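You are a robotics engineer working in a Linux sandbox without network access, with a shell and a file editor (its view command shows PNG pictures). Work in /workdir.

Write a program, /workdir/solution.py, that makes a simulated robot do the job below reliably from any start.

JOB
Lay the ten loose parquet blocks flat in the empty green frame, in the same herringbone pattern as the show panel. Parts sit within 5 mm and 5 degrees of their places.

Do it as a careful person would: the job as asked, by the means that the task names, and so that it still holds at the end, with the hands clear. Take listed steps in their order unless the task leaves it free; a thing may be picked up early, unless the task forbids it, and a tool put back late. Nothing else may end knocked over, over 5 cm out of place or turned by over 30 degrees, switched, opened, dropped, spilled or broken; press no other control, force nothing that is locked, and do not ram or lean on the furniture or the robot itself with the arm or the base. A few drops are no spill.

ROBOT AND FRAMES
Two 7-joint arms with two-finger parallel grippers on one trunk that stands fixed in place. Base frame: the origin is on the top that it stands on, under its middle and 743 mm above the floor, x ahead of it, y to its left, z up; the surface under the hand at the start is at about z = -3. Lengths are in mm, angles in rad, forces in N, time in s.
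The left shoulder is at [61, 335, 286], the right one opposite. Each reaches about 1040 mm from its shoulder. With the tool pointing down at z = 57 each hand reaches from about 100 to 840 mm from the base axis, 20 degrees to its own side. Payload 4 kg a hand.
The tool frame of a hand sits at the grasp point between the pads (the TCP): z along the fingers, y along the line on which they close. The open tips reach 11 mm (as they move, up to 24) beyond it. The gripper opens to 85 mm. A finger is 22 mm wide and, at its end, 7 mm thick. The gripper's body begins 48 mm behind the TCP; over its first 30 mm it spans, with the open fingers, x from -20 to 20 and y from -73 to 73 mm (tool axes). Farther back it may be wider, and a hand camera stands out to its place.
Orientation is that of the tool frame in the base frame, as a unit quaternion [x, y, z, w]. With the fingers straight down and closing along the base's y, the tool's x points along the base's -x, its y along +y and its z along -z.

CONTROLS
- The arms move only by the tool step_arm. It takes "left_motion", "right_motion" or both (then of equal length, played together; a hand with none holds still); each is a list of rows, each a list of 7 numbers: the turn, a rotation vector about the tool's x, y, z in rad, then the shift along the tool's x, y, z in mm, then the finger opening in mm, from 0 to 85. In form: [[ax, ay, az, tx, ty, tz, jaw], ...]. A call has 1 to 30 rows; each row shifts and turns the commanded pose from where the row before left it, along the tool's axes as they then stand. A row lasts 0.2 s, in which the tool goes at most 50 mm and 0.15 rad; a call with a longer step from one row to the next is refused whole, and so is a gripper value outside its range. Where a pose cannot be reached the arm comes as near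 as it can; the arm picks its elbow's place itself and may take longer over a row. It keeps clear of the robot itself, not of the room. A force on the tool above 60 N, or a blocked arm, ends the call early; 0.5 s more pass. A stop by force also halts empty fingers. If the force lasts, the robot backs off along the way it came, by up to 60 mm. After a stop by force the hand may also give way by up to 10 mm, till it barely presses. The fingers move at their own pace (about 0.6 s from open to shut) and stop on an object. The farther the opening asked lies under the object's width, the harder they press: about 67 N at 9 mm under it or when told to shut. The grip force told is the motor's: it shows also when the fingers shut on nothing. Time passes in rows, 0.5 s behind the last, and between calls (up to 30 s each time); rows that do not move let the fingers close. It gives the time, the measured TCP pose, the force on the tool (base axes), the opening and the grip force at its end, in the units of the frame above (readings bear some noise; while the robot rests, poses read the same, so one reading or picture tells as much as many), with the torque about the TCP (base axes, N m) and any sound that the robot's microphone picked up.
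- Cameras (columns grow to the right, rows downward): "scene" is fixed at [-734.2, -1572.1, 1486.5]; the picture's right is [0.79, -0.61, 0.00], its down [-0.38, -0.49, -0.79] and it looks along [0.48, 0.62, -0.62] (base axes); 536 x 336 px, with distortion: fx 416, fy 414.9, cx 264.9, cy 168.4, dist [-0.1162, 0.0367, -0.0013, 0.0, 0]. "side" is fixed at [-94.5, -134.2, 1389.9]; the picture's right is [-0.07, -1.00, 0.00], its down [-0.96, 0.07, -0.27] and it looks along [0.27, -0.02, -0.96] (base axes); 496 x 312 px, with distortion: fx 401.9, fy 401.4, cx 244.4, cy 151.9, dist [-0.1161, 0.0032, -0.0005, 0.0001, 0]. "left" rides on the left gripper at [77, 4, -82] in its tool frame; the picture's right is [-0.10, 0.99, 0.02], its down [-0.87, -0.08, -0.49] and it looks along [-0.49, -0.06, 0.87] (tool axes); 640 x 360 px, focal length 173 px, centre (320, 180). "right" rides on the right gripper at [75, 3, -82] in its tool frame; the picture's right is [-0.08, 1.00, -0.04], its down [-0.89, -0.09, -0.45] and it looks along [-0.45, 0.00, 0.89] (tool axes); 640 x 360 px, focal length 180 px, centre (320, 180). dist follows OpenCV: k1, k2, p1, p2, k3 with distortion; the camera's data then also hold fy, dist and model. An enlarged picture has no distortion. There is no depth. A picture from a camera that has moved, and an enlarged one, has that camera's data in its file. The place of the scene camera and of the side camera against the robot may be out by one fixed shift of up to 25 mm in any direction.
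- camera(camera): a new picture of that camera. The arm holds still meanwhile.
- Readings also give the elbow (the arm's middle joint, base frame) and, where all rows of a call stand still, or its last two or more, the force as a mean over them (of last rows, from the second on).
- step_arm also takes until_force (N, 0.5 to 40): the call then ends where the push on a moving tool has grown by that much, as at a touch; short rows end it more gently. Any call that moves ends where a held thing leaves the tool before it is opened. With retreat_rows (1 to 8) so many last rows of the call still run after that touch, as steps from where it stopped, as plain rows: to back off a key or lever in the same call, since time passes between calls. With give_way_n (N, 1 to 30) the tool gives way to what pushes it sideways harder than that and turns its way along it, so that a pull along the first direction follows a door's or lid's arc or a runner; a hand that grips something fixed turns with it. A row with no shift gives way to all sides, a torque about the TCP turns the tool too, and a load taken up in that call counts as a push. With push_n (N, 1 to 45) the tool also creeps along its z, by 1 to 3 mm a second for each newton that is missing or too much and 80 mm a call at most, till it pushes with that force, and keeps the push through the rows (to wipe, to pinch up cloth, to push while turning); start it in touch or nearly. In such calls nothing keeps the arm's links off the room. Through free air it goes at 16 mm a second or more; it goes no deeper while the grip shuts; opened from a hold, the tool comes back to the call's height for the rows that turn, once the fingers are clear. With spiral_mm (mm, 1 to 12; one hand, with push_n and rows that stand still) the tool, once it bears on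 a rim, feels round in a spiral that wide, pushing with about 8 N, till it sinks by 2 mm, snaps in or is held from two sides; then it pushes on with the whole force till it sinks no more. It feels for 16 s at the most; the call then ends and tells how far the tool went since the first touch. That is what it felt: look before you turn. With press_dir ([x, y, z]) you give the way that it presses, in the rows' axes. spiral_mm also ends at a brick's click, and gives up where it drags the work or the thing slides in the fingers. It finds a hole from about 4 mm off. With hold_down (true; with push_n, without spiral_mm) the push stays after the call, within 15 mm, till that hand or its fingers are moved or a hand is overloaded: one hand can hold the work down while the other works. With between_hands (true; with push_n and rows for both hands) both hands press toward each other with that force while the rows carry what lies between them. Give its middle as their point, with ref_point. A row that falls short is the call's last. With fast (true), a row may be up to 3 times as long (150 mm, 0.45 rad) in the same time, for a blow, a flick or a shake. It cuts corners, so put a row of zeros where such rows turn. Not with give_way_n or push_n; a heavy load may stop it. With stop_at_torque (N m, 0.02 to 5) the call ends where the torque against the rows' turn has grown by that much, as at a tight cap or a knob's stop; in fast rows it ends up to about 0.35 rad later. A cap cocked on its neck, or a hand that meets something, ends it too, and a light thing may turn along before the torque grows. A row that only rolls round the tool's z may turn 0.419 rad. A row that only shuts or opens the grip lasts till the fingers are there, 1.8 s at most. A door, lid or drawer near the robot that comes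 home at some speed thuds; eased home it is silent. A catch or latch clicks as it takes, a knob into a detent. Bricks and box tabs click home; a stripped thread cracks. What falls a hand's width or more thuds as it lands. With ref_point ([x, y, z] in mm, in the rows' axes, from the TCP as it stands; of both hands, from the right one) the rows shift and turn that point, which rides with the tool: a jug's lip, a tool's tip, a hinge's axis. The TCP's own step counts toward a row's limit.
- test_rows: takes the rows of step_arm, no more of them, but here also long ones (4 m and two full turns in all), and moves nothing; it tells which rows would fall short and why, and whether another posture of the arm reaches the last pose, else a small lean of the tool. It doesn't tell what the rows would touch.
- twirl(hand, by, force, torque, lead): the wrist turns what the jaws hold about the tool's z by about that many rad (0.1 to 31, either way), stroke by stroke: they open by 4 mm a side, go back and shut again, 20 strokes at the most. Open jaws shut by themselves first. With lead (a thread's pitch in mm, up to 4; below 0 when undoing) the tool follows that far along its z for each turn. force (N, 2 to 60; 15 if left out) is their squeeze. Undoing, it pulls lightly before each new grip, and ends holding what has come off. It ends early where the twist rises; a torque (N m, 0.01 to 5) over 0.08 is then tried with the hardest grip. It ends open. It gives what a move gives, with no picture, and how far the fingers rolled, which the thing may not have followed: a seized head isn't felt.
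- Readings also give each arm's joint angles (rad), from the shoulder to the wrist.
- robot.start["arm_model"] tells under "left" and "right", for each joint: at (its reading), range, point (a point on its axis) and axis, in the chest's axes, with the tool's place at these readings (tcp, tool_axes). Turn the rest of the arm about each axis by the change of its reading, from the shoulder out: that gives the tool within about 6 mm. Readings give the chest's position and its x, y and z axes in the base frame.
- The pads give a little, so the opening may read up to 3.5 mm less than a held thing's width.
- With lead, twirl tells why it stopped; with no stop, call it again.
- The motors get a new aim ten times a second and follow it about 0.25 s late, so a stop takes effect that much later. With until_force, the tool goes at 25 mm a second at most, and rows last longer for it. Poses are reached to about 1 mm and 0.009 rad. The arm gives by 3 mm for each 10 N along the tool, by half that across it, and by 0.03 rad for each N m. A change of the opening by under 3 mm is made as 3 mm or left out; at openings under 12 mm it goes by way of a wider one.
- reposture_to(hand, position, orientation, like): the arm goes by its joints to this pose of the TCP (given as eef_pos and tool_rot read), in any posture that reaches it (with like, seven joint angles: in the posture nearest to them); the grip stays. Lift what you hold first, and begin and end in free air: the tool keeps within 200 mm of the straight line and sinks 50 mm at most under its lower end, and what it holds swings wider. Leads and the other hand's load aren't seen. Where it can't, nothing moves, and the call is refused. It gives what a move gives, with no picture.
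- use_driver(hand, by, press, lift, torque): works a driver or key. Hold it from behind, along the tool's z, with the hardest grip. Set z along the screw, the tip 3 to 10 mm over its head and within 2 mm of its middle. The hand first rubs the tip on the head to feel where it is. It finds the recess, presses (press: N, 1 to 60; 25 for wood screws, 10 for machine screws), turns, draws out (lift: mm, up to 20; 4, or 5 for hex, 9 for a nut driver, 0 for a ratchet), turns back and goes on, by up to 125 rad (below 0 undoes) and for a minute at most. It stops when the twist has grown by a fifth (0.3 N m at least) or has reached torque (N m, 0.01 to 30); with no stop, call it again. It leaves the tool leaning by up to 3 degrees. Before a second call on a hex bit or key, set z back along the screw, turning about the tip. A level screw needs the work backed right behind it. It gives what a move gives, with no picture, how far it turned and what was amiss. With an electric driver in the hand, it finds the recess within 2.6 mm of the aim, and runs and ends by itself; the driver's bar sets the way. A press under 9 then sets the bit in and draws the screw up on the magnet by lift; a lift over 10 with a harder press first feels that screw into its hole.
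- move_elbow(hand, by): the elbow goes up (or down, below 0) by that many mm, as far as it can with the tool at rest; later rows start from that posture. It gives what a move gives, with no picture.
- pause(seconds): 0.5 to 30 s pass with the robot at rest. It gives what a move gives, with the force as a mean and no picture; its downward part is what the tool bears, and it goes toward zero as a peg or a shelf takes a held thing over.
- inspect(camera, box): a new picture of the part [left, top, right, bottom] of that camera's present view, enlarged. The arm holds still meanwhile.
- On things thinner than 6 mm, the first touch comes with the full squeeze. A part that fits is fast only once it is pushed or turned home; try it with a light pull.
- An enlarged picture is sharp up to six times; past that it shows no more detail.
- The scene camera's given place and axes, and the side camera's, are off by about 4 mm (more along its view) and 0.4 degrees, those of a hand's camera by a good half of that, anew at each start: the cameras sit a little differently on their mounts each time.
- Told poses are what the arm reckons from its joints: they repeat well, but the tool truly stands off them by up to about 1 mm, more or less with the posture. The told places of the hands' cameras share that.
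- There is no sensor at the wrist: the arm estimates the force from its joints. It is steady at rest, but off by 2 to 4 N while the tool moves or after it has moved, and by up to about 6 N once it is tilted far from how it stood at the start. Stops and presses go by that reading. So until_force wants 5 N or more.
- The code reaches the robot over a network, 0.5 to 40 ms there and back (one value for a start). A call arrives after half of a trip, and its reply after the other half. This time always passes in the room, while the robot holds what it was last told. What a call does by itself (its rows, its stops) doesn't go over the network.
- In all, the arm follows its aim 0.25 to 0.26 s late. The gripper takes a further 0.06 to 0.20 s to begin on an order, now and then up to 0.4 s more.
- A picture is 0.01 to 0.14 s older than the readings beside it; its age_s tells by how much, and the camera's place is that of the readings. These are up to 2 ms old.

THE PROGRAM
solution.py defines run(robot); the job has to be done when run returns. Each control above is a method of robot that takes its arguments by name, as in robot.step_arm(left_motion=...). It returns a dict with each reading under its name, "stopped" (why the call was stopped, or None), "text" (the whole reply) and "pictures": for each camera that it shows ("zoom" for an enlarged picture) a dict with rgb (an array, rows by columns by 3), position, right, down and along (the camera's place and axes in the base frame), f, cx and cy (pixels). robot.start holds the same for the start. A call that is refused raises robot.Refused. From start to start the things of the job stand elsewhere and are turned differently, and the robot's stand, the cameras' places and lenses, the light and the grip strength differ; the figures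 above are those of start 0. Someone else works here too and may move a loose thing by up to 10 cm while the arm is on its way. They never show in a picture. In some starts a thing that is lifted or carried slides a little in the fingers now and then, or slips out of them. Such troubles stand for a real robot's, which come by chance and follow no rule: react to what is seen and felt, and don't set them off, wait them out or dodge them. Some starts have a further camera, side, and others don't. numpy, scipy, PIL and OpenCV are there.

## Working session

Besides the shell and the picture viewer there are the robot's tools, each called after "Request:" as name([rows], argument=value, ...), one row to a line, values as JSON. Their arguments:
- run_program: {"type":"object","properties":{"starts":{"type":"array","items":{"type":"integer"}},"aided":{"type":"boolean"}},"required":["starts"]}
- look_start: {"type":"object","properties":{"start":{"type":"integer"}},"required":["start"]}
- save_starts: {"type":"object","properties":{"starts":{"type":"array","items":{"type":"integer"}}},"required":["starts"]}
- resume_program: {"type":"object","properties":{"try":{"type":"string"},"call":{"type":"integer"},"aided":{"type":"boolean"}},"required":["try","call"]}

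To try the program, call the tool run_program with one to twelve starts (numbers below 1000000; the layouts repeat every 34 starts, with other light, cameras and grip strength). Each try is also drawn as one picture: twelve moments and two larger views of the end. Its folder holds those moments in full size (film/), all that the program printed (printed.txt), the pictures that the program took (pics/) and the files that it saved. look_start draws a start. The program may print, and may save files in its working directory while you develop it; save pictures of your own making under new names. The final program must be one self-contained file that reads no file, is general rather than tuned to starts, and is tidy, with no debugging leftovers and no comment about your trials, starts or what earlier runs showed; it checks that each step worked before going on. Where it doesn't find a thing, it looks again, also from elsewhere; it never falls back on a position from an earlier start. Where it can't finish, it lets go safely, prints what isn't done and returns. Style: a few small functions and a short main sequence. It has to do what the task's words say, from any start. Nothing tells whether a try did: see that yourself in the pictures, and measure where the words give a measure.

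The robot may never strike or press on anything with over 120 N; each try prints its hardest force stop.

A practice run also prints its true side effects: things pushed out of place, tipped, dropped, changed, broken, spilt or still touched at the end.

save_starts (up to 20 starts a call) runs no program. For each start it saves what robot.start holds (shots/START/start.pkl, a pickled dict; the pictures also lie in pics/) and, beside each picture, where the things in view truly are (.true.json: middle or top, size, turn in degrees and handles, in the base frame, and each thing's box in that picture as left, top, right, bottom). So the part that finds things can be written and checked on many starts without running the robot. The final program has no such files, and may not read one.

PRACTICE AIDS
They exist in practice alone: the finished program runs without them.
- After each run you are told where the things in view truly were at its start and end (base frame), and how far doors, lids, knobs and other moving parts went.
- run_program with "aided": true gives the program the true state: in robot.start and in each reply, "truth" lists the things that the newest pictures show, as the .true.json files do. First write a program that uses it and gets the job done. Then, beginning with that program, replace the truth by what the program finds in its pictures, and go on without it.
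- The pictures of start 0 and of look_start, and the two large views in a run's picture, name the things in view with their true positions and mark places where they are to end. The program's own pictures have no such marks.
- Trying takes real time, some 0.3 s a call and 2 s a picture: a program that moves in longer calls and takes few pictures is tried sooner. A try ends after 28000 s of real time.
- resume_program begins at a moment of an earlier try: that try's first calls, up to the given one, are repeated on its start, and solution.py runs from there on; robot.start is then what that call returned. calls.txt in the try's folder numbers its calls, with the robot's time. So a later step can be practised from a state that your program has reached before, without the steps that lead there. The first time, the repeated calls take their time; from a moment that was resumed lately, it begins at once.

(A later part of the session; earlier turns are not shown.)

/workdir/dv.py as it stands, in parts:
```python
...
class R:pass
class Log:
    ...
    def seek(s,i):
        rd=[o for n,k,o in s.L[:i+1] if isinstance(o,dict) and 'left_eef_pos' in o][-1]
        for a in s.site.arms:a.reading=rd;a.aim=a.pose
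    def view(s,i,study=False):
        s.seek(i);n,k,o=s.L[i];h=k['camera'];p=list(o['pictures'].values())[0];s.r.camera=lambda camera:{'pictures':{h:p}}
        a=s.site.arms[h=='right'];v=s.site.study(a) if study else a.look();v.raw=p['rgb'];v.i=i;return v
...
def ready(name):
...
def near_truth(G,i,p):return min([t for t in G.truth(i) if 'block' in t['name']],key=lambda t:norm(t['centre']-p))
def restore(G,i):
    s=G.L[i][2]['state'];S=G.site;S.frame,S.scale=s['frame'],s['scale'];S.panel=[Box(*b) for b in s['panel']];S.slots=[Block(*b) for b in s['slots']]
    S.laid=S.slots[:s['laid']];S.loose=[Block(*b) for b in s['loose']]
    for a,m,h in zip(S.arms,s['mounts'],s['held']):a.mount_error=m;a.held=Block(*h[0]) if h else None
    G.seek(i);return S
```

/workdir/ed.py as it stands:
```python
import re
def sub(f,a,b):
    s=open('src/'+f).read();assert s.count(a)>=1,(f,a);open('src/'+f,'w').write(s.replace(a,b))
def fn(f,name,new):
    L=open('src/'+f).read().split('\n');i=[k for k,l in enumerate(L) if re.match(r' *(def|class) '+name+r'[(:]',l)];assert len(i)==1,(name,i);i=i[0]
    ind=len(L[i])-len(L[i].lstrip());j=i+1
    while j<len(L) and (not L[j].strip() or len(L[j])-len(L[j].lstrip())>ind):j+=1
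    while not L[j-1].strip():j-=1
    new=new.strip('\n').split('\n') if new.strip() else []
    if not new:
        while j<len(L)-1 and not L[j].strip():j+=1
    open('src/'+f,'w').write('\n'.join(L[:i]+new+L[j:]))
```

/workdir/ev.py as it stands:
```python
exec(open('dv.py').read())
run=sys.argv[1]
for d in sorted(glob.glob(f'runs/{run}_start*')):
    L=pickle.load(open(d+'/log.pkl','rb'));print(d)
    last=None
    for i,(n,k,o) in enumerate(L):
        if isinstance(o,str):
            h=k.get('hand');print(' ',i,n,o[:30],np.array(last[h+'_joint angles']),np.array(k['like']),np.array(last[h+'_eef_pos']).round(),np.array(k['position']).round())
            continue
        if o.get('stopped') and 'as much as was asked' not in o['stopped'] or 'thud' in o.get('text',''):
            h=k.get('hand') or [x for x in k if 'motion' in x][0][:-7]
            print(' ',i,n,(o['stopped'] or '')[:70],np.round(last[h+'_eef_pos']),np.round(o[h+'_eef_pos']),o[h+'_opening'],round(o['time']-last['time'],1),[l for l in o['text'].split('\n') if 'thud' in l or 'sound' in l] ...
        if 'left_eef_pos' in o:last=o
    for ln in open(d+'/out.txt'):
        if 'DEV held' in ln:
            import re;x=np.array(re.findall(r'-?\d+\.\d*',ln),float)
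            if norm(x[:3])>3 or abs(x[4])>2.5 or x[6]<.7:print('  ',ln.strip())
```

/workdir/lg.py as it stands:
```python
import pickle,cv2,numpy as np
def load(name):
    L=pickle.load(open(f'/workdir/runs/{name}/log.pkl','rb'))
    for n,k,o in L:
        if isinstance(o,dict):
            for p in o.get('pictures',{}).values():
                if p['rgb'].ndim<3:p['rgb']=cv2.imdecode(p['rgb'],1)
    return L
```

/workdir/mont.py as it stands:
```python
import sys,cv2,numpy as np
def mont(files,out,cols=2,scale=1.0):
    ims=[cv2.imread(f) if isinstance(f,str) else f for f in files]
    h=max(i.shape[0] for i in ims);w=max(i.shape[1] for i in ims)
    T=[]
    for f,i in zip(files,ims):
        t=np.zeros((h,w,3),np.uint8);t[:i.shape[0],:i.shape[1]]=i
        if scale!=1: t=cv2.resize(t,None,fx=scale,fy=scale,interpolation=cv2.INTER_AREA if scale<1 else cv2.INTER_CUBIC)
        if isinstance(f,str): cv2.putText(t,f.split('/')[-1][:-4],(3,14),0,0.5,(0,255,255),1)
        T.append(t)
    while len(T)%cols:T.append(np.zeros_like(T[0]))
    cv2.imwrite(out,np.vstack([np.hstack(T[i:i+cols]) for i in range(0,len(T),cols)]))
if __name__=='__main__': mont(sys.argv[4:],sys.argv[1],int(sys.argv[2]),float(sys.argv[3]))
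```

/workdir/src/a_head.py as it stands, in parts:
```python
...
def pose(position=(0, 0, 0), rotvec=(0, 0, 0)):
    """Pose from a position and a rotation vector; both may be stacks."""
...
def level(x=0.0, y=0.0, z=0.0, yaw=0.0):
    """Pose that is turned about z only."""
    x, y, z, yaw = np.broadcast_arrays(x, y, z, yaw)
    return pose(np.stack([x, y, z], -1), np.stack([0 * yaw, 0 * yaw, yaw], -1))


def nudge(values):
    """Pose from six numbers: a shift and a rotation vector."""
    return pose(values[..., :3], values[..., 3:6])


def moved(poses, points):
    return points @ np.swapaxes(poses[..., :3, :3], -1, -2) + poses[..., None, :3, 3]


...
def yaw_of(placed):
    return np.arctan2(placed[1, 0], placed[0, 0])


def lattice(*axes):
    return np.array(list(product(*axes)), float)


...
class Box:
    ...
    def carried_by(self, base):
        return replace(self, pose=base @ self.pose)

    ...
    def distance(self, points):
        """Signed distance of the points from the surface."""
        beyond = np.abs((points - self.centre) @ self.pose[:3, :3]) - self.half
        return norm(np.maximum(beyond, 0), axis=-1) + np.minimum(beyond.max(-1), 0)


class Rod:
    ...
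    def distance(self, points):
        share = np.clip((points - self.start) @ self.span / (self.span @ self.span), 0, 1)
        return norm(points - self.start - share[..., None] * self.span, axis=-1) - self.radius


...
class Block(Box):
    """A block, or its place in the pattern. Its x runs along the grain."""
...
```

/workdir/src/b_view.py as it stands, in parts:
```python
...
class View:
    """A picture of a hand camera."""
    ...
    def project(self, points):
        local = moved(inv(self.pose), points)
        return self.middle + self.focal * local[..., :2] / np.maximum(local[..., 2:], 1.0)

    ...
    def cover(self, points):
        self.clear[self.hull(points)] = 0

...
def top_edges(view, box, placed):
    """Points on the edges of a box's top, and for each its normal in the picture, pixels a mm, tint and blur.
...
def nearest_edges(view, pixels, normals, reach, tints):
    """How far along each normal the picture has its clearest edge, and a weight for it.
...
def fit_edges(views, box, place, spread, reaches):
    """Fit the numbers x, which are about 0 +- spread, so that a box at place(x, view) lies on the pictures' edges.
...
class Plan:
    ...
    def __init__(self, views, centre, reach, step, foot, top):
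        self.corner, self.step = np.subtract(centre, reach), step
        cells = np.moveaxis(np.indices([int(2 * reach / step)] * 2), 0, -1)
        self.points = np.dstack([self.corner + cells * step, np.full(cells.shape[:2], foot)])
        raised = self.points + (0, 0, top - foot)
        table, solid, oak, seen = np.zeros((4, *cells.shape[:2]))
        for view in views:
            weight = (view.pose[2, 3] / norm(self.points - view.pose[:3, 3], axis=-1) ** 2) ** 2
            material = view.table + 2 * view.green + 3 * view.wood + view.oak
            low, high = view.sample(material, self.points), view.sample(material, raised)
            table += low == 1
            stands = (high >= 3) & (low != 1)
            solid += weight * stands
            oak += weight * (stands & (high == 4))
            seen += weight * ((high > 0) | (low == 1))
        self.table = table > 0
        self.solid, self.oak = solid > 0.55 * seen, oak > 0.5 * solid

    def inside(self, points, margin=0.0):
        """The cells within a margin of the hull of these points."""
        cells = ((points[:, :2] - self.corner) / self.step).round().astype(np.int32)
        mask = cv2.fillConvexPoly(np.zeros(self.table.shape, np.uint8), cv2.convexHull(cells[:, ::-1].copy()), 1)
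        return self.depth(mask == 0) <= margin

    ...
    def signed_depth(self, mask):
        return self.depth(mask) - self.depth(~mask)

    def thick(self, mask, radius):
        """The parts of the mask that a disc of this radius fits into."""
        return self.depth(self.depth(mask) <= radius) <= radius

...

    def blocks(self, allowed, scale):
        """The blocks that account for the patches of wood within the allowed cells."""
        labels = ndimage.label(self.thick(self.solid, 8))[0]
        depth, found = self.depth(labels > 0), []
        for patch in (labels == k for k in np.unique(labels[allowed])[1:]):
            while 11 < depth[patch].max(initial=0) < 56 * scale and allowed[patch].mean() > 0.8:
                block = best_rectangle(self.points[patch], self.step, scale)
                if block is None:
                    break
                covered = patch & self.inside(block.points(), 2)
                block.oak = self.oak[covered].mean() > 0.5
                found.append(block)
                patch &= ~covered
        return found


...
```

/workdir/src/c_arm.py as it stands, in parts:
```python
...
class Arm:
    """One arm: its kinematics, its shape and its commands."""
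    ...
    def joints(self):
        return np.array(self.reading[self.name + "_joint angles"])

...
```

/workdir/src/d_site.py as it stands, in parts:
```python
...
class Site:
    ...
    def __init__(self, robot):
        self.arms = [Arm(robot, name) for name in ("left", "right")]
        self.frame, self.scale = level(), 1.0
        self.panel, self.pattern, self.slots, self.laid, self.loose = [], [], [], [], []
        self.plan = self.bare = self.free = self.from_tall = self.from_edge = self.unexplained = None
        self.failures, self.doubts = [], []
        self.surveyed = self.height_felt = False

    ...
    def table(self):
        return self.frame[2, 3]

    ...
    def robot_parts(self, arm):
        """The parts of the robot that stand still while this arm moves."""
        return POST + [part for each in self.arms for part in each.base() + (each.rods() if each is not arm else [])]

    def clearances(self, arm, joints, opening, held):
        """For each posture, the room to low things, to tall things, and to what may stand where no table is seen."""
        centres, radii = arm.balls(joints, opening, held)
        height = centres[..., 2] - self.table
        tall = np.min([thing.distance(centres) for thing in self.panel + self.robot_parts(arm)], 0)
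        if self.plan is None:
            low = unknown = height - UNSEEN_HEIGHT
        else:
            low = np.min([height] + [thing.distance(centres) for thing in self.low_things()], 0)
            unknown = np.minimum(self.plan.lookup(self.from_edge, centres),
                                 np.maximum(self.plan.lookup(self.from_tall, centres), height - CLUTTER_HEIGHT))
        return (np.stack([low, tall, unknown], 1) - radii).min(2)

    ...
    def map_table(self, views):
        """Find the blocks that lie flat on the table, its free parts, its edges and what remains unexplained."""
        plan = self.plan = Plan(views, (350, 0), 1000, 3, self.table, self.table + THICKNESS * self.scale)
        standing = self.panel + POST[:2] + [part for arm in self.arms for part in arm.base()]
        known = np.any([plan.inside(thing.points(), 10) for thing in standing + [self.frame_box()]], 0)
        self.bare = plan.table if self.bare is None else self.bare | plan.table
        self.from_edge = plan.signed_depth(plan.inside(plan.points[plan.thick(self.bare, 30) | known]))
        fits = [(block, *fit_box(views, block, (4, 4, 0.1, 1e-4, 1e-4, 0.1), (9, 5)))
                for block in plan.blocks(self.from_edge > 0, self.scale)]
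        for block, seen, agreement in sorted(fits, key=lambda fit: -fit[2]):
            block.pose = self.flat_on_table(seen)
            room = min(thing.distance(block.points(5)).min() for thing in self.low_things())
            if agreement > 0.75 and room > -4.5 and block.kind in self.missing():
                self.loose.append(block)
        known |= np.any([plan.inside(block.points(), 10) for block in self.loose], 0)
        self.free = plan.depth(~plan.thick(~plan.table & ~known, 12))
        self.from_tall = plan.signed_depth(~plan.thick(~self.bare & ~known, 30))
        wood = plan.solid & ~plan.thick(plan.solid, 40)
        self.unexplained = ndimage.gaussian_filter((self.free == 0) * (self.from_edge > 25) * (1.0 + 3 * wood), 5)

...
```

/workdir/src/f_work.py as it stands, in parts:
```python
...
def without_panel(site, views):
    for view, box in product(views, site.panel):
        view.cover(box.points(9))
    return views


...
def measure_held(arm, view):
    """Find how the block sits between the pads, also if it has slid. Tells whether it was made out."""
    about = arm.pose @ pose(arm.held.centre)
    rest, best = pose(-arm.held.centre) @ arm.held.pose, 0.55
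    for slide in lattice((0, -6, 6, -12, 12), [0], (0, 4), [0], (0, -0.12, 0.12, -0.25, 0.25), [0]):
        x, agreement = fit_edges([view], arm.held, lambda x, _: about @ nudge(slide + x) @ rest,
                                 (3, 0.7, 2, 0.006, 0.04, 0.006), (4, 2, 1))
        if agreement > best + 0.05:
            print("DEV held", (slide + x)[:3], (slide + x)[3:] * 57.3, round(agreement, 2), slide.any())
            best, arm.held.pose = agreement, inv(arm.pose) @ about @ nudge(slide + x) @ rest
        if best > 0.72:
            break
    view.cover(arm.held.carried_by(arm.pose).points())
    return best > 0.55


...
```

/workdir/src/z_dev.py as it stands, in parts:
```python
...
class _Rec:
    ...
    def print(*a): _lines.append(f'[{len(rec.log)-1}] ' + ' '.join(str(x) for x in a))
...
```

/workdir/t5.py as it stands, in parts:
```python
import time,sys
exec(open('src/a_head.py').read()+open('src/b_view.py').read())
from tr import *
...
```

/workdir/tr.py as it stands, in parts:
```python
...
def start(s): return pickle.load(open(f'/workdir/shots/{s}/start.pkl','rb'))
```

View /workdir/v/a.png

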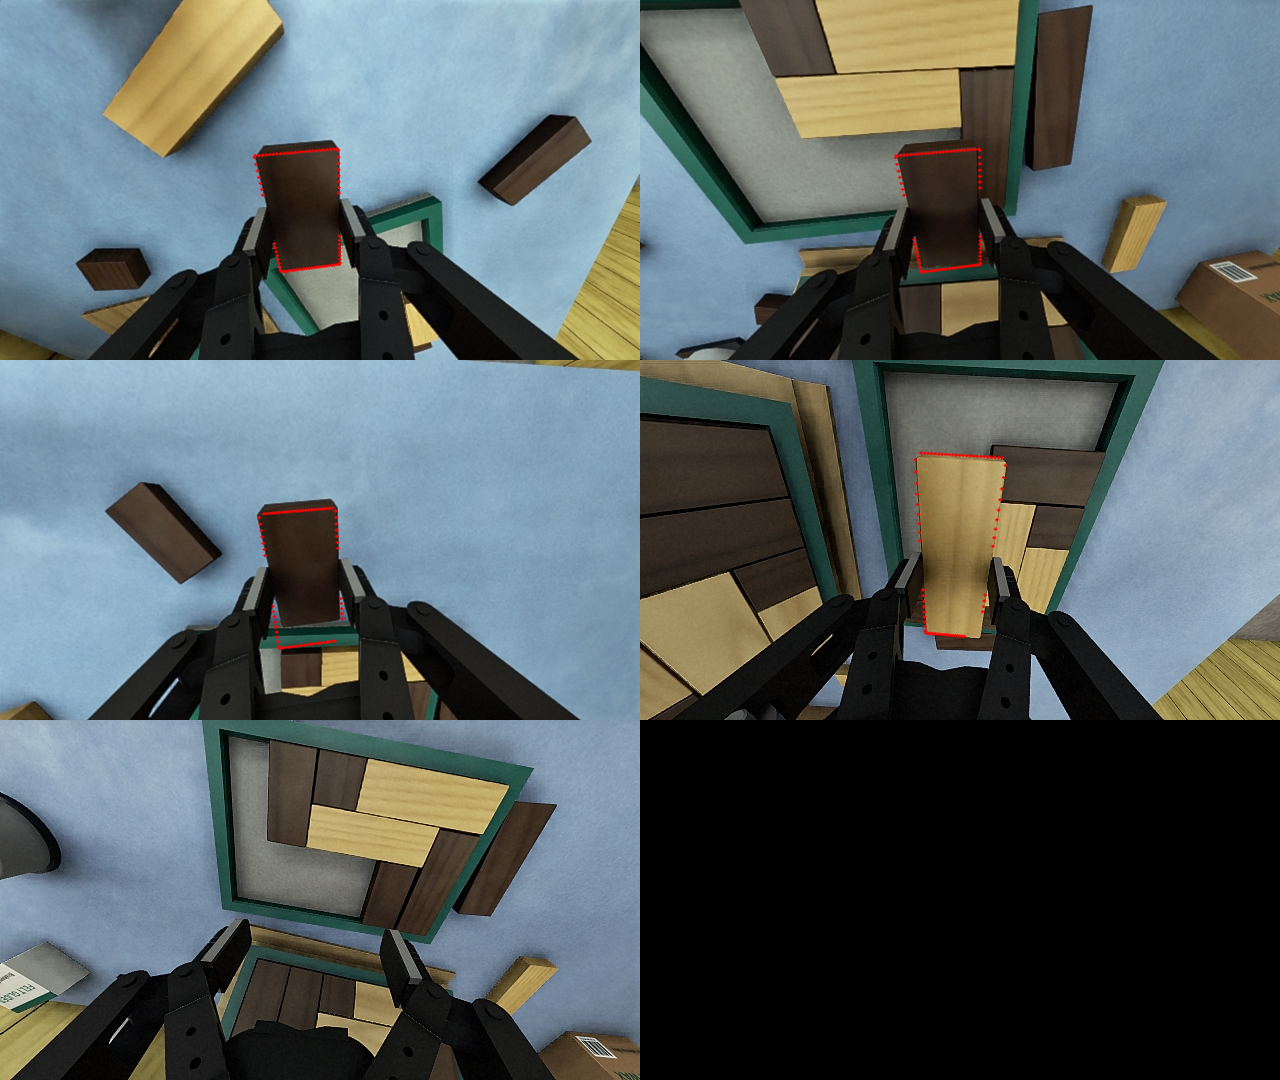

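```bash
cd /workdir && cat t20.py; grep -h "DEV held" runs/011_start*/out.txt | wc -l; for s in 0 3 4 8 16 21; do grep -B1 "DEV held.*True" runs/011_start$s/out.txt | grep held | sed "s/^/$s /; s/DEV held//" ; done; python3 - <<'E'
from lg import load
L=load('011_start3');print([t for t in L[319][2]['truth'] if 'short' in t['name']])
E
grep -h "DEV held.*False" runs/011_start*/out.txt | awk '{print $(NF-1)}' | sort -n | head -20 | tr '\n' ' '; echo;  grep -h "still" runs/011_start*/out.txt | awk '{print $NF}' | sort -n | head -20 | tr '\n' ' '
```

```text
exec(open('dv.py').read())
res={}
for d in sorted(glob.glob('runs/010_start*')):
    G=ready(d[5:]);S=G.site
    for ln in open(d+'/out.txt'):
        m=re.match(r'\[(\d+)\] DEV (held)',ln)
        if not m:continue
        i=int(m[1]);v=G.view(i);a=v.arm;t=near_truth(G,i,a.pose[:3,3]);b=tblock(t,S.scale)
        a.held=between_pads(b.carried_by(inv(a.pose)));about=a.pose@pose(a.held.centre);rest=pose(-a.held.centre)@a.held.pose
        for k,sp in enumerate([(3,.7,2,.006,.05,.006),(1.5,.3,1,.002,.01,.002),(1,.3,.5,.002,.005,.002)]):
            x,q=fit_edges([v],a.held,lambda x,_:about@nudge(x)@rest,sp,(4,2,1));P=about@nudge(x)@rest
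            res.setdefault(k,[]).append((x[0],x[2],np.degrees(np.arccos(P[2,2]))-t['tilt'],q,t['tilt'],b.cells))
for k,r in res.items():
    r=np.array(r)
    for c in (1,2,3):
        s=r[r[:,5]==c];print(k,c,len(s),s[:,:3].mean(0),s[:,:3].std(0),abs(s[:,:3]).max(0),np.sort(s[:,3])[:5])
    print(r[r[:,4]>=2][:,[4,2]].T)
202
3 [319]  [0.41 0.29 1.9 ] [-0.08 -0.83  0.01] 0.65 False
3 [319]  [-4.22 -0.61 -1.09] [ -0.03 -13.79  -0.04] 0.74 True
3 [325]  [5.23 0.31 3.86] [ 0.05  5.45 -0.  ] 0.64 True
3 [325]  [4.51 0.52 5.38] [ 0.1  13.39 -0.15] 0.85 True
4 [749]  [ 0.64 -0.01  3.29] [ 0.01 -1.57 -0.11] 0.68 False
4 [749]  [0.18 0.06 5.15] [ 0.01  0.87 -0.15] 0.78 True
8 [609]  [-0.04  0.07  0.16] [0.02 1.44 0.  ] 0.69 False
8 [609]  [ 3.19 -0.14 -1.54] [  0.03 -14.19  -0.04] 0.83 True
[{'name': 'short smoked oak block', 'centre': [327.0, 241.0, 3.0], 'size': [91.0, 45.0, 21.0], 'yaw': 121.0, 'tilt': 0, 'foot_top_z': [-7.0, 14.0]}, {'name': 'short smoked oak block', 'centre': [522.0, -44.0, 82.0], 'size': [91.0, 45.0, 21.0], 'yaw': -96.0, 'tilt': 1, 'foot_top_z': [71.0, 93.0]}]
0.63 0.65 0.68 0.69 0.75 0.76 0.76 0.77 0.78 0.79 0.79 0.8 0.8 0.82 0.82 0.82 0.82 0.83 0.83 0.84 
0.0 0.65 0.65 0.7 0.71 0.75 0.79 0.8 0.81 0.82 0.82 0.84 0.84 0.84 0.88 0.89 0.89 0.92 0.92 0.92 
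```

```bash
cd /workdir && cat > t24.py <<'E'
exec(open('dv.py').read())
# real slides: true held centre in the tool frame relative to where it was gripped
rows=[];cases=[]
for d in sorted(glob.glob('runs/011_start*')):
    G=Log(d[5:])
    for i in G.pics:
        o=G.L[i][2]
        if 'state' not in o or not any(o['state']['held']):continue
        S=restore(G,i);v=G.view(i);a=v.arm
        if not a.held:continue
        t=near_truth(G,i,a.pose[:3,3]);P=a.pose@a.held.pose
        e=(np.array(t['centre'])-P[:3,3])@a.pose[:3,:3]
        cases.append((d[5:],i))
        if norm(e)>4 or abs(t['tilt']-np.degrees(np.arccos(abs(P[2,2]))))>2.5:print(d[5:],i,a.held.kind,e,t['tilt'],np.degrees(np.arccos(abs(P[2,2]))).round(1))
print(len(cases))
E
python3 t24.py; grep -h "DEV held" runs/010_start*/out.txt | head -3; python3 ev.py 010 | grep held | head -40
```

```text
011_start0 240 (2, False) [-1.24 -0.52  0.24] 180 0.2
011_start0 244 (2, False) [-0.61  0.39  0.34] 180 0.3
011_start16 212 (2, False) [ 0.16 -1.03  0.45] 180 0.2
011_start16 477 (3, True) [-4.88 -2.2   1.45] 2 0.2
011_start21 141 (3, False) [ 0.13 -0.29  2.25] 180 0.3
011_start3 75 (3, True) [-4.6   0.62  0.93] 11 8.1
011_start3 77 (3, True) [-7.33 -0.57  2.7 ] 2 0.2
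011_start3 319 (2, False) [ 0.18 -1.13  4.61] 1 0.2
011_start3 325 (2, False) [ 4.57 -0.67  6.1 ] 13 0.1
011_start3 833 (3, True) [ 1.34 -1.05  1.39] 0 5.5
011_start3 836 (3, True) [ 0.95 -0.98  0.05] 5 0.1
011_start4 749 (3, False) [ 0.22 -0.22  5.39] 1 0.3
011_start8 226 (3, False) [-0.14  0.07  4.27] 0 0.3
011_start8 364 (3, False) [-0.95  0.4   4.72] 0 2.7
011_start8 384 (3, True) [-1.02 -0.16  0.45] 1 5.2
011_start8 388 (3, True) [ 0.41 -0.6   0.33] 6 0.2
011_start8 543 (2, False) [0.65 0.96 1.01] 0 5.3
011_start8 545 (2, False) [ 0.53 -0.06  0.8 ] 5 0.3
200
[37] DEV held [-1.   -0.27 -0.06] [-0.03  0.33  0.2 ] 0.95
[39] DEV held [-1.88  0.04  1.56] [-0.04 -0.51 -0.05] 0.89
[57] DEV held [-2.23 -0.53  0.74] [-0.04  0.44  0.03] 0.94
  58 reposture_to stopped (right hand): the held thing left the tool; the commanded pose [371. 162.  90.] [340.  54. 111.] 30.0 3.7 []
   [86] DEV held [0.08 0.01 4.21] [0.01 0.37 0.18] 0.7
   [134] DEV held [-2.9   0.51  1.06] [0.   0.39 0.09] 0.96
   [117] DEV held [ 1.22  0.28 -0.5 ] [0.01 0.96 0.11] 0.64
   [59] DEV held [-5.14 -0.48  0.51] [-0.01 -0.7   0.03] 0.41
   [62] DEV held [3.97 0.1  0.66] [-0.02  1.02  0.09] 0.88
   [127] DEV held [-0.52 -0.37  1.37] [ 0.05  2.76 -0.09] 0.79
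  228 step_arm stopped in row 2 (left hand): the held thing left the tool; the comman [92. 56. 34.] [92. 56. 92.] 30.8 1.1 []
   [42] DEV held [-7.58  0.08 -0.33] [ 0.02  0.79 -0.11] 0.61
   [108] DEV held [ 2.86 -0.55  0.42] [-0.03 -1.87  0.07] 0.55
   [111] DEV held [-3.77  0.41 -0.06] [-0.02  2.22 -0.08] 0.91
  91 step_arm stopped in row 1 (left hand): the held thing left the tool; the comman [460. 209.  32.] [459. 208.  31.] 30.7 2.6 []
  92 step_arm stopped in row 1 (left hand): the held thing left the tool; the comman [459. 208.  31.] [459. 208.  52.] 30.4 0.6 []
   [36] DEV held [ 0.2  -0.48 -1.78] [ 0.02  7.57 -0.24] 0.57
   [38] DEV held [-0.99  0.99  6.95] [-0.02 -7.71  0.2 ] 0.82
  121 reposture_to stopped (left hand): the held thing left the tool; the commanded pose  [ 100. -117.   85.] [294.  72. 105.] 34.0 3.0 []
   [40] DEV held [2.01 0.31 5.51] [-0.01  3.25  0.25] 0.96
  163 step_arm stopped in row 2 (left hand): the held thing left the tool; the comman [ 225. -356.   34.] [ 224. -355.   92.] 36.4 1.0 []
   [142] DEV held [-1.88 -0.52 -0.23] [ 0.   -2.71  0.01] 0.58
   [145] DEV held [ 2.11 -0.3  -0.18] [-0.03  2.73 -0.23] 0.95
  65 reposture_to stopped (right hand): the held thing left the tool; the commanded pose [316. 327.  88.] [338. 301.  96.] 36.3 4.2 []
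   [60] DEV held [-9.06 -0.1   3.27] [-0.01  0.17 -0.03] 0.63
  82 reposture_to stopped (right hand): the held thing left the tool; the commanded pose [305. -27. 110.] [329.  66. 113.] 33.3 1.9 []
   [149] DEV held [ 0.    0.03 -0.66] [-0.    0.05 -0.06] 0.58/workdir/t24.py:14: RuntimeWarning: invalid value encountered in arccos
  if norm(e)>4 or abs(t['tilt']-np.degrees(np.arccos(abs(P[2,2]))))>2.5:print(d[5:],i,a.held.kind,e,t['tilt'],np.degrees(np.arccos(abs(P[2,2]))).round(1))
```

```bash
cd /workdir && cat > t25.py <<'E'
exec(open('dv.py').read())
def mh(arm,view,starts,margin,spread):
    about = arm.pose @ pose(arm.held.centre)
    rest, best = pose(-arm.held.centre) @ arm.held.pose, 0.0;P=about@rest
    for slide in starts:
        x, agreement = fit_edges([view], arm.held, lambda x, _: about @ nudge(slide + x) @ rest,spread, (4, 2, 1))
        if agreement > best + margin: best,P= agreement, about @ nudge(slide + x) @ rest
        if best > 0.72: break
    return P,best
st=lattice((0,-6,6,-12,12),[0],(0,4),[0],[0],[0])
V={'a':(st,.05,(3,.7,2,.006,.04,.006)),'b':(st,.05,(3,.7,2,.006,.1,.006)),'c':(st,.05,(3,.7,2,.006,.02,.006))}
res={}
for d in sorted(glob.glob('runs/011_start*')):
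    G=Log(d[5:])
    for i in G.pics:
        o=G.L[i][2]
        if 'state' not in o or not any(o['state']['held']):continue
        S=restore(G,i);v=G.view(i);a=v.arm
        if not a.held:continue
        t=near_truth(G,i,a.pose[:3,3]);tt=min(t['tilt'],180-t['tilt']);h=a.held.pose.copy()
        for k,arg in V.items():
          for dx in (0,8):
            a.held.pose=level(dx*(-1)**i)@h
            P,q=mh(a,v,*arg);e=(np.array(t['centre'])-P[:3,3])@a.pose[:3,:3];et=tt-np.degrees(np.arccos(min(abs(P[2,2]),1)))
            res.setdefault((k,dx),[]).append((*e,et,q))
            if k=='a' and (abs(e[0])>2.8 or abs(e[2])>3.5 or abs(et)>3):print(d[14:],i,dx,a.held.kind,e,tt,round(et,1),round(q,2))
for k,r in res.items():
    r=np.array(r);print(k,r.std(0),np.percentile(abs(r),98,axis=0),r[:,4].min())
E
time python3 t25.py
```

```text
0 161 8 (2, False) [ 3.76  0.18 -4.64] 0 -0.8 0.83
0 198 8 (2, False) [-6.27  0.7   2.18] 0 -2.9 0.74
0 240 8 (2, False) [-6.09 -0.27  1.87] 0 -3.0 0.76
0 244 8 (2, False) [-5.58  0.21  2.03] 0 -3.1 0.78
0 345 8 (1, False) [ 4.26  0.06 -4.58] 0 -1.4 0.74
0 372 8 (3, False) [-3.22  0.1   2.52] 0 -1.1 0.88
16 50 8 (3, True) [-4.54 -0.45  2.16] 0 -1.8 0.75
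16 72 8 (3, False) [-5.42 -0.09 -0.58] 0 -0.7 0.85
16 174 8 (2, False) [-4.84 -1.56  2.16] 0 -3.4 0.78
16 210 8 (2, False) [-4.88 -1.63  1.79] 0 -3.3 0.8
16 416 8 (2, False) [-5.25  0.73  1.71] 0 -4.1 0.72
16 475 0 (3, True) [-4.8  -2.33  1.77] 14 1.3 0.83
16 477 0 (3, True) [-5.02 -2.32  2.01] 2 1.7 0.82
16 809 8 (1, False) [ 3.33  0.36 -3.23] 0 -3.7 0.8
16 811 8 (1, False) [ 4.6  -0.62 -4.51] 1 -1.8 0.91
16 840 8 (3, False) [-7.27 -1.93  4.08] 0 -2.4 0.8
21 180 8 (3, False) [-5.    0.38  1.46] 0 -1.1 0.85
21 470 8 (2, False) [-4.87 -1.4   2.21] 1 -2.0 0.81
21 472 8 (2, False) [-5.73 -0.79  2.57] 1 -2.3 0.79
21 488 8 (2, False) [-6.15 -0.53  1.31] 0 -2.9 0.8
21 544 8 (2, False) [-8.49 -0.26  2.08] 0 -4.8 0.77
21 595 8 (1, False) [ 2.79  0.29 -4.21] 0 -1.3 0.91
21 631 8 (1, False) [ 1.56 -0.03 -3.69] 0 -2.6 0.77
21 633 8 (1, False) [ 2.71 -0.72 -4.77] 1 -1.0 0.87
21 754 8 (3, True) [-7.83 -1.02  1.61] 1 -1.3 0.82
3 75 0 (3, True) [-7.11  0.11  3.01] 11 1.6 0.85
3 77 0 (3, True) [-7.47 -0.46  2.82] 2 1.6 0.84
3 237 8 (1, False) [ 2.34  0.32 -3.75] 0 -0.9 0.78
3 239 8 (1, False) [ 3.24 -0.74 -3.27] 1 -1.7 0.88
3 325 0 (2, False) [-0.66 -0.98  2.24] 13 7.7 0.64
3 325 8 (2, False) [ 4.93 -1.01  7.47] 13 12.2 0.6
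3 364 8 (2, False) [-6.28 -1.13  2.71] 0 -3.1 0.79
3 390 8 (2, False) [-5.53 -0.9   3.37] 0 -3.1 0.82
3 412 8 (3, True) [-8.5  -0.57  1.27] 0 -5.0 0.75
3 448 8 (3, True) [-3.09 -1.06  1.17] 16 -0.8 0.9
3 833 0 (3, True) [ 0.69 -1.5   1.34] 0 -5.5 0.84
3 833 8 (3, True) [ 0.69 -1.5   1.37] 0 -5.5 0.84
3 836 0 (3, True) [ 0.6  -1.31  0.86] 5 4.7 0.82
3 836 8 (3, True) [ 0.6  -1.3   0.81] 5 4.7 0.82
4 157 8 (3, True) [ 5.32  0.53 -4.77] 1 0.2 0.75
4 196 8 (3, False) [-7.31  0.63  1.28] 0 -2.4 0.83
4 223 8 (1, False) [ 2.17 -0.52 -3.83] 0 -2.2 0.87
4 225 8 (1, False) [ 2.56 -0.65 -3.64] 0 -2.7 0.81
4 484 8 (2, False) [-4.92  0.79  1.19] 1 -2.4 0.77
4 500 8 (2, False) [-5.02  1.03  1.79] 0 -3.1 0.76
4 502 8 (2, False) [-5.18  1.05  1.75] 0 -3.2 0.79
8 206 8 (3, False) [-4.56  0.86  2.6 ] 0 -0.9 0.82
8 208 8 (3, False) [-4.31  0.25  3.11] 0 -1.2 0.88
8 224 8 (3, False) [-4.88  0.99  2.93] 0 -1.2 0.87
8 226 8 (3, False) [-5.25  0.82  2.94] 0 -1.1 0.87
8 288 8 (1, False) [-9.38 -0.61  2.24] 0 -6.5 0.75
8 310 8 (3, True) [-4.05 -0.28  0.18] 0 -2.3 0.92
8 364 8 (3, False) [-10.3    0.34   4.05] 0 -3.7 0.76
8 366 8 (3, False) [-5.12  0.09  2.53] 2 0.9 0.87
8 384 0 (3, True) [-1.59  0.92  2.76] 1 -3.9 0.51
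8 384 8 (3, True) [-1.96  0.93  2.76] 1 -3.8 0.51
8 388 0 (3, True) [-0.5   0.05  2.28] 6 5.3 0.5
8 388 8 (3, True) [-0.66  0.06  2.26] 6 5.3 0.49
8 428 8 (2, False) [-5.92 -0.85  2.97] 0 -2.6 0.74
8 543 0 (2, False) [0.44 0.65 1.1 ] 0 -5.3 0.76
8 543 8 (2, False) [0.4  0.74 1.4 ] 0 -5.3 0.74
8 545 0 (2, False) [ 0.73 -0.15  0.69] 5 4.7 0.83
8 545 8 (2, False) [ 2.41 -0.17  0.86] 5 4.6 0.75
8 649 8 (1, False) [ 4.47 -1.02 -1.81] 0 -2.3 0.73
('a', 0) [1.19 0.74 0.86 1.17 0.07] [2.73 2.32 2.72 4.69 0.98] 0.5
('a', 8) [2.6  0.75 1.65 1.7  0.08] [7.84 2.11 4.58 5.25 0.97] 0.4875
('b', 0) [1.2  0.74 0.86 1.07 0.07] [2.48 2.32 2.56 4.47 0.98] 0.4875
('b', 8) [2.88 0.75 1.75 3.74 0.08] [ 8.21  2.11  4.68 16.21  0.97] 0.5
('c', 0) [1.2  0.74 0.95 1.37 0.08] [2.98 2.32 2.81 4.95 0.98] 0.4782608695652174
('c', 8) [2.53 0.75 1.47 1.5  0.08] [7.92 2.11 3.77 4.81 0.98] 0.4625
real	2m18.308s
user	2m16.393s
sys	0m1.397s
```

```bash
cd /workdir && cat > t26.py <<'E'
exec(open('dv.py').read())
import copy
cases=[]
for d in sorted(glob.glob('runs/011_start*')):
    G=Log(d[5:])
    for i in G.pics:
        o=G.L[i][2]
        if 'state' not in o or not any(o['state']['held']):continue
        S=restore(G,i);v=G.view(i);a=v.arm
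        if not a.held:continue
        t=near_truth(G,i,a.pose[:3,3])
        if abs(a.pose[2,1])>.04:print(d[14:],i,a.pose[2,:2],t['tilt'],a.opening-S.width)
        cases.append((d[14:],i,{k:o[k] for k in o if k not in('state','truth')},{k:x for k,x in a.reading.items() if k.startswith(a.name)},a.name,a.mount_error,tuple(vars(a.held).values()),t))
pickle.dump(cases,open('held.pkl','wb'))
E
python3 t26.py
```

```text
21 225 [-0.11 -0.1 ] 9 0.19197684746426802
3 448 [-0.24  0.14] 16 0.13542370673523152
3 833 [-0.   0.1] 0 0.7354237067352329
4 339 [-0.3  -0.07] 19 0.32440079957510903
4 482 [0.01 0.59] 35 0.32440079957510903
8 345 [-0.45 -0.32] 22 -0.19960247972240808
8 364 [-0.17  0.05] 0 -0.19960247972240808
8 384 [-0.52  0.09] 1 0.7003975202775905
8 543 [ 0.17 -0.09] 0 0.7003975202775905
```

```bash
cd /workdir && cat > t27.py <<'E'
exec(open('dv.py').read())
C=pickle.load(open('held.pkl','rb'));G=Log('003_start0') if 0 else None
r=R();r.start=pickle.load(open('shots/0/start.pkl','rb'));A={n:Arm(r,n) for n in('left','right')}
def strength(view,box,P):
    points, normals, zoom, tints, blur = top_edges(view, box, P)
    off,w=nearest_edges(view,view.project(moved(P,points)),normals,np.full(len(points),4.),tints)
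    ends=np.abs(points[:,0])>box.half[0]-1.1 if abs((inv(view.tool)@P)[0,0])>.5 else np.abs(points[:,1])>box.half[1]-1.1
    g=w*np.exp(-(off/blur[:,0]/1.5)**2)
    return g.mean()
def mh(arm,view,starts,spread,mode,margin):
    about = arm.pose @ pose(arm.held.centre)
    rest, best = pose(-arm.held.centre) @ arm.held.pose, 0.0;P=about@rest
    for slide in starts:
        x, q = fit_edges([view], arm.held, lambda x, _: about @ nudge(slide + x) @ rest,spread, (4, 2, 1))
        Q=about @ nudge(slide + x) @ rest
        if mode:q=strength(view,arm.held,Q)
        q-=margin*norm((slide+x)[[0,2,4]]*(.3,1,50))
        if q > best: best,P= q, Q
    return P,best
st=lattice((0,-5,5,-10,10),[0],(0,4),[0],[0],[0]);s1=st[::2]
V={'a':(st,(3,.7,2,.006,.04,.006),0,.005),'b':(st,(3,.7,2,.006,.04,.006),1,.005),'c':(s1,(3,.7,2,.006,.04,.006),0,.01),'d':(s1,(3,.7,2,.006,.04,.006),0,.0)}
V={k:V[k] for k in sys.argv[1]}
res={}
for s,i,o,rd,n,me,h,t in C:
    if (s,i) in[('3',325),('3',833),('3',836),('8',384),('8',388),('8',543),('8',545)]:continue
    a=A[n];a.reading=rd;a.mount_error=me;a.held=Block(*h);v=View(o['pictures'][n],a)
    tt=min(t['tilt'],180-t['tilt']);h=a.held.pose.copy()
    for k,arg in V.items():
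      for dx in (0,8):
        a.held.pose=level(dx*(-1)**i)@h
        P,q=mh(a,v,*arg);e=(np.array(t['centre'])-P[:3,3])@a.pose[:3,:3];et=tt-np.degrees(np.arccos(min(abs(P[2,2]),1)))
        res.setdefault((k,dx),[]).append((*e,et,q))
        if (abs(e[0])>2.8 or abs(e[2])>3.5 or abs(et)>3):print(k,s,i,dx,a.held.kind,e,tt,round(et,1),round(q,2))
for k,r in res.items():
    r=np.array(r);print(k,r.std(0),abs(r).max(0),r[:,4].min())
E
export OMP_NUM_THREADS=1 OPENBLAS_NUM_THREADS=1; (python3 t27.py ac > o1.txt &  python3 t27.py bd > o2.txt; wait); cat o1.txt o2.txt
```

```text
a 16 790 0 (1, False) [ 3.89 -0.45 -3.97] 0 -2.7 0.88
a 16 811 0 (1, False) [ 5.43 -0.79 -5.26] 1 -1.6 0.88
a 16 811 8 (1, False) [ 4.6  -0.62 -4.51] 1 -1.8 0.89
a 3 677 0 (1, False) [-3.97 -0.42  2.26] 0 -0.2 0.64
a 3 677 8 (1, False) [-3.11 -0.64  1.37] 0 -0.5 0.62
c 3 677 0 (1, False) [-3.97 -0.42  2.26] 0 -0.2 0.63
c 3 677 8 (1, False) [-3.11 -0.64  1.37] 0 -0.5 0.61
('a', 0) [1.08 0.73 1.05 0.59 0.05] [5.43 2.44 5.26 2.7  1.  ] 0.6373605944447266
('a', 8) [0.99 0.72 0.98 0.6  0.05] [4.6  2.44 4.51 2.45 0.97] 0.6176638497457223
('c', 0) [0.86 0.73 0.83 0.55 0.06] [3.97 2.44 3.02 2.45 1.  ] 0.6332117549271892
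('c', 8) [0.86 0.73 0.84 0.56 0.06] [3.11 2.44 2.99 2.45 0.96] 0.605698069861815
b 0 161 8 (2, False) [ 2.82  0.15 -3.64] 0 -0.8 0.54
b 16 419 8 (2, False) [ 3.1  -0.39 -1.89] 0 -0.8 0.83
b 16 475 0 (3, True) [-4.8  -2.33  1.77] 14 1.3 0.77
b 16 475 8 (3, True) [-4.88 -2.34  1.88] 14 1.3 0.76
b 16 811 8 (1, False) [ 3.58 -0.54 -3.39] 1 -0.9 0.78
b 3 677 0 (1, False) [-14.14  -0.23  -0.22] 0 -0.3 0.3
b 3 677 8 (1, False) [-3.11 -0.64  1.37] 0 -0.5 0.28
d 3 677 0 (1, False) [-3.97 -0.42  2.26] 0 -0.2 0.64
d 3 677 8 (1, False) [-3.11 -0.64  1.37] 0 -0.5 0.63
('b', 0) [1.38 0.73 0.88 0.58 0.1 ] [14.14  2.44  3.03  2.45  0.95] 0.30079878715923813
('b', 8) [1.05 0.73 0.99 0.61 0.1 ] [4.88 2.44 3.64 2.7  0.94] 0.28422548824228183
('d', 0) [0.89 0.73 0.85 0.58 0.06] [3.97 2.44 3.   2.85 1.  ] 0.6415094339622641
('d', 8) [0.85 0.73 0.85 0.57 0.06] [3.11 2.44 2.99 2.45 0.99] 0.6296296296296297
```

```bash
cd /workdir && python3 - <<'E'
from ed import *
fn('f_work.py','measure_held','''
def measure_held(arm, view):
    """Find how the block sits between the pads, also if it has slid. Tells whether it was made out."""
    about, rest = arm.pose @ pose(arm.held.centre), pose(-arm.held.centre) @ arm.held.pose
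    fits = []
    for slide in np.outer((0, -5, 5, -10, 10), np.eye(6)[0]):
        x, agreement = fit_edges([view], arm.held, lambda x, _: about @ nudge(slide + x) @ rest,
                                 (3, 0.7, 2, 0.006, 0.04, 0.006), (4, 2, 1))
        fits.append((agreement - norm((slide + x) * (0.003, 0, 0.01, 0, 0.5, 0)), slide + x))
    merit, slide = max(fits, key=lambda fit: fit[0])
    print("DEV held", slide[:3], slide[3:] * 57.3, round(merit, 2))
    if merit > 0.5:
        arm.held.pose = inv(arm.pose) @ about @ nudge(slide) @ rest
    view.cover(arm.held.carried_by(arm.pose).points())
    return merit > 0.5
''')
fn('f_work.py','between_pads','''
def between_pads(block):
    """The block, given in the tool frame, as the closing pads centre it and square it up."""
    axis = max((sign * block.pose[:3, k] for sign in (-1, 1) for k in range(2)), key=lambda axis: axis[1])
    turn = block.pose[:3, 2] * (block.pose[:3, 2] @ np.cross(axis, (0, 1, 0)))
    return block.carried_by(pose(block.centre * (1, 0, 1), turn) @ pose(-block.centre))
''')
E
cat > t28.py <<'E'
exec(open('dv.py').read())
ims=[]
for d in sorted(glob.glob('runs/010_start*'))+['runs/011_start4','runs/011_start16','runs/007_start13','runs/009_start7','runs/006_start11','runs/006_start26']:
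    try:
        G=ready(d[5:]);S=G.site;V=without_panel(S,[G.view(i,True) for i in G.pics[:12:2]]);S.map_table(V);p=S.plan
    except Exception as e:print(d,e);continue
    im=np.zeros(p.table.shape+(3,),np.uint8);im[p.solid]=(0,120,200);im[p.table]=(160,100,50);im[p.thick(S.bare,30)]=(255,180,120);im[abs(S.from_edge)<5]=255
    box=cv2.minAreaRect(np.argwhere(S.from_edge>0)[:,::-1].astype(np.float32));cv2.polylines(im,[cv2.boxPoints(box).astype(int)],True,(0,0,255),2)
    for a in S.arms:cv2.circle(im,tuple(((a.shoulder[:2]-p.corner)/3).astype(int)[::-1].tolist()),15,(0,255,0),-1)
    im=im[::-1,::-1].copy();cv2.putText(im,d[14:],(5,40),0,1.3,(0,255,255),2);ims.append(im);print(d[14:],np.array(box[1])*3,round(box[2]),round(np.degrees(yaw_of(S.panel[0].pose))))
mont(ims,'v/a.png',4,.48)
E
python3 t28.py
```

```text
0 [1402.75  894.29] 2 -93
1 [1404.88  912.69] 3 -92
10 [1414.97  884.34] 49 -137
2 [ 921.17 1399.21] 88 -93
21 [1397.9   932.87] 4 -97
3 [ 862.87 1405.99] 4 168
5 [1406.06  874.45] 49 -139
6 [1405.54  897.92] 3 -89
8 [ 904.2  1404.78] 89 -89
9 [ 918.78 1404.44] 87 -85
4 [ 906.01 1406.57] 84 -91
16 [ 865.29 1408.68] 3 175
13 [ 920.67 1406.68] 84 -83
7 [1407.82  892.32] 1 -91
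11 [ 919.33 1411.53] 88 -87
26 [ 902.88 1406.24] 89 -87
```

View /workdir/v/a.png

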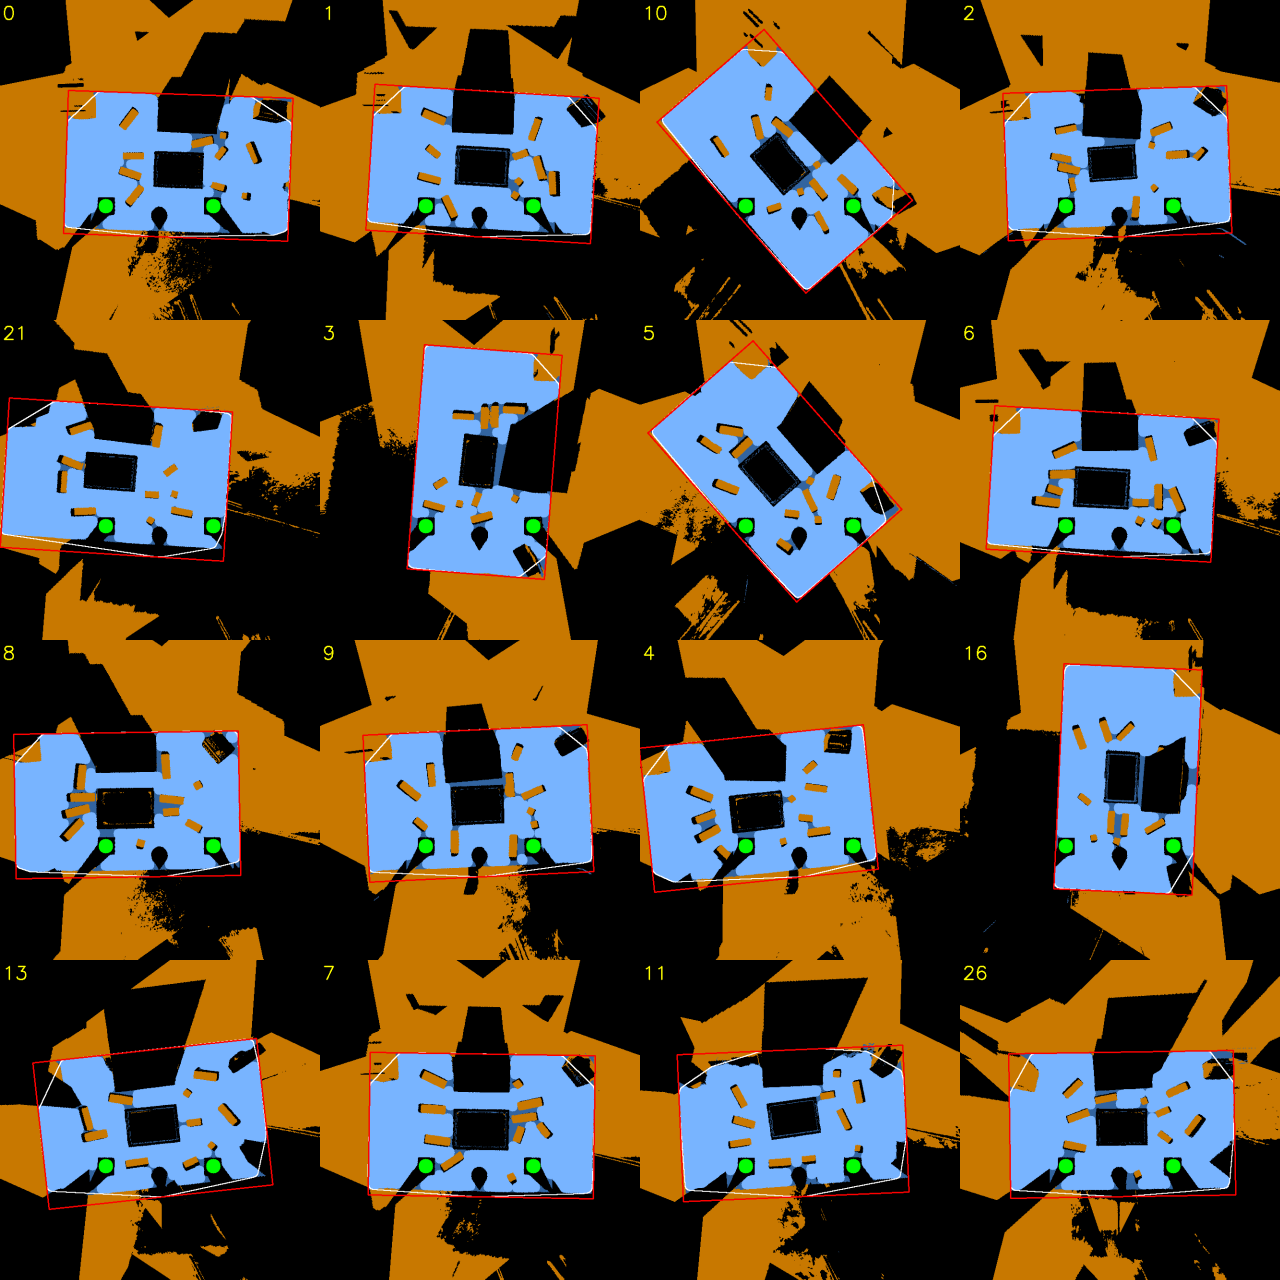

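```bash
cd /workdir && python3 - <<'E'
from ed import *
sub('b_view.py','''        self.table = table > 0
        self.solid''','''        self.table, self.seen = table > 0, seen > 0
        self.solid''')
sub('b_view.py','''    def blocks(self, allowed, scale):''','''    def walls(self, top):
        """A slab for each side of the table top (a mask) beyond which there is nothing but wooden boards."""
        middle, size, angle = cv2.minAreaRect(self.points[top][:, :2].astype(np.float32))
        slabs = []
        for side in range(4):
            edge = level(*middle, 0, np.radians(angle + 90 * side)) @ level(size[side % 2] / 2)
            beyond = self.inside(moved(edge, lattice((30, 120), np.multiply((-0.5, 0.5), size[1 - side % 2]), [0])))
            print("DEV wall", round(self.solid[beyond].sum() / max(self.seen[beyond].sum(), 1), 2))
            if self.solid[beyond].sum() >= 0.8 * self.seen[beyond].sum():
                slabs.append(Box(edge @ level(500), np.array([500, 2000, 2000])))
        return slabs

    def blocks(self, allowed, scale):''')
sub('d_site.py','''        self.from_edge = plan.signed_depth(plan.inside(plan.points[plan.thick(self.bare, 30) | known]))
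''','''        top = plan.inside(plan.points[plan.thick(self.bare, 30) | known])
        self.from_edge, self.walls = plan.signed_depth(top), self.walls or plan.walls(top)
''')
sub('d_site.py','plan.blocks(self.from_edge > 0, self.scale)','plan.blocks(top, self.scale)')
sub('d_site.py','''        self.panel, self.pattern, self.slots, self.laid, self.loose = [], [], [], [], []
''','''        self.panel, self.walls, self.pattern, self.slots, self.laid, self.loose = [], [], [], [], [], []
''')
sub('d_site.py','''    def clearances(self''','''    def tall_things(self, arm):
        return self.panel + self.walls + self.robot_parts(arm)

    def clearances(self''')
sub('d_site.py','for thing in self.panel + self.robot_parts(arm)]','for thing in self.tall_things(arm)]')
E
cat > t29.py <<'E'
exec(open('dv.py').read())
_p=print
for d in sorted(glob.glob('runs/010_start*'))+['runs/011_start4','runs/011_start16','runs/007_start13','runs/009_start7','runs/006_start11','runs/006_start26']:
    G=ready(d[5:]);S=G.site;V=without_panel(S,[G.view(i,True) for i in G.pics[:12:2]]);o=[];print=lambda *a:o.append(float(a[1]));S.map_table(V);print=_p
    print(d[14:],sorted(o),[[round(float(w.distance(a.shoulder))) for a in S.arms] for w in S.walls])
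    if d[14:]=='16':
        for i in (584,590,609,630,654):G.seek(i);a=S.arms[1];print('   ',S.clearances(a,a.joints[None],a.opening,None))
E
python3 t29.py
```

```text
0 [0.97, 1.0, 1.0, 1.0] [[259, 929], [180, 204], [1144, 473], [714, 690]]
1 [0.99, 1.0, 1.0, 1.0] [[365, 1035], [173, 213], [1040, 370], [740, 699]]
10 [0.98, 0.99, 1.0, 1.0] [[760, 1199], [76, 582], [655, 216], [809, 302]]
2 [0.99, 1.0, 1.0, 1.0] [[717, 741], [369, 1040], [204, 180], [1030, 360]]
21 [1.0, 1.0, 1.0, 1.0] [[653, 1323], [172, 214], [745, 75], [761, 719]]
3 [0.95, 1.0, 1.0, 1.0] [[98, 767], [276, 328], [765, 96], [1130, 1078]]
5 [0.98, 1.0, 1.0, 1.0] [[841, 1284], [76, 579], [565, 122], [798, 295]]
6 [1.0, 1.0, 1.0, 1.0] [[489, 1159], [173, 212], [916, 247], [725, 685]]
8 [1.0, 1.0, 1.0, 1.0] [[708, 718], [566, 1236], [196, 186], [839, 168]]
9 [0.98, 1.0, 1.0, 1.0] [[711, 742], [363, 1033], [208, 177], [1041, 371]]
4 [1.0, 1.0, 1.0, 1.0] [[677, 747], [598, 1266], [229, 159], [808, 141]]
16 [0.95, 1.0, 1.0, 1.0] [[64, 734], [271, 302], [801, 131], [1137, 1107]]
    [[269.77 -27.54 -24.05]]
    [[393.87 -50.2  -51.  ]]
    [[250.95 -27.33 -27.  ]]
    [[143.27 -44.77 -45.  ]]
    [[354.73 -41.07 -39.  ]]
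13 [1.0, 1.0, 1.0, 1.0] [[690, 764], [383, 1050], [231, 157], [1024, 357]]
7 [0.99, 1.0, 1.0, 1.0] [[360, 1030], [186, 197], [1048, 378], [706, 695]]
11 [1.0, 1.0, 1.0, 1.0] [[713, 741], [400, 1070], [206, 178], [1012, 342]]
26 [0.99, 1.0, 1.0, 1.0] [[706, 717], [348, 1019], [197, 186], [1058, 388]]
```

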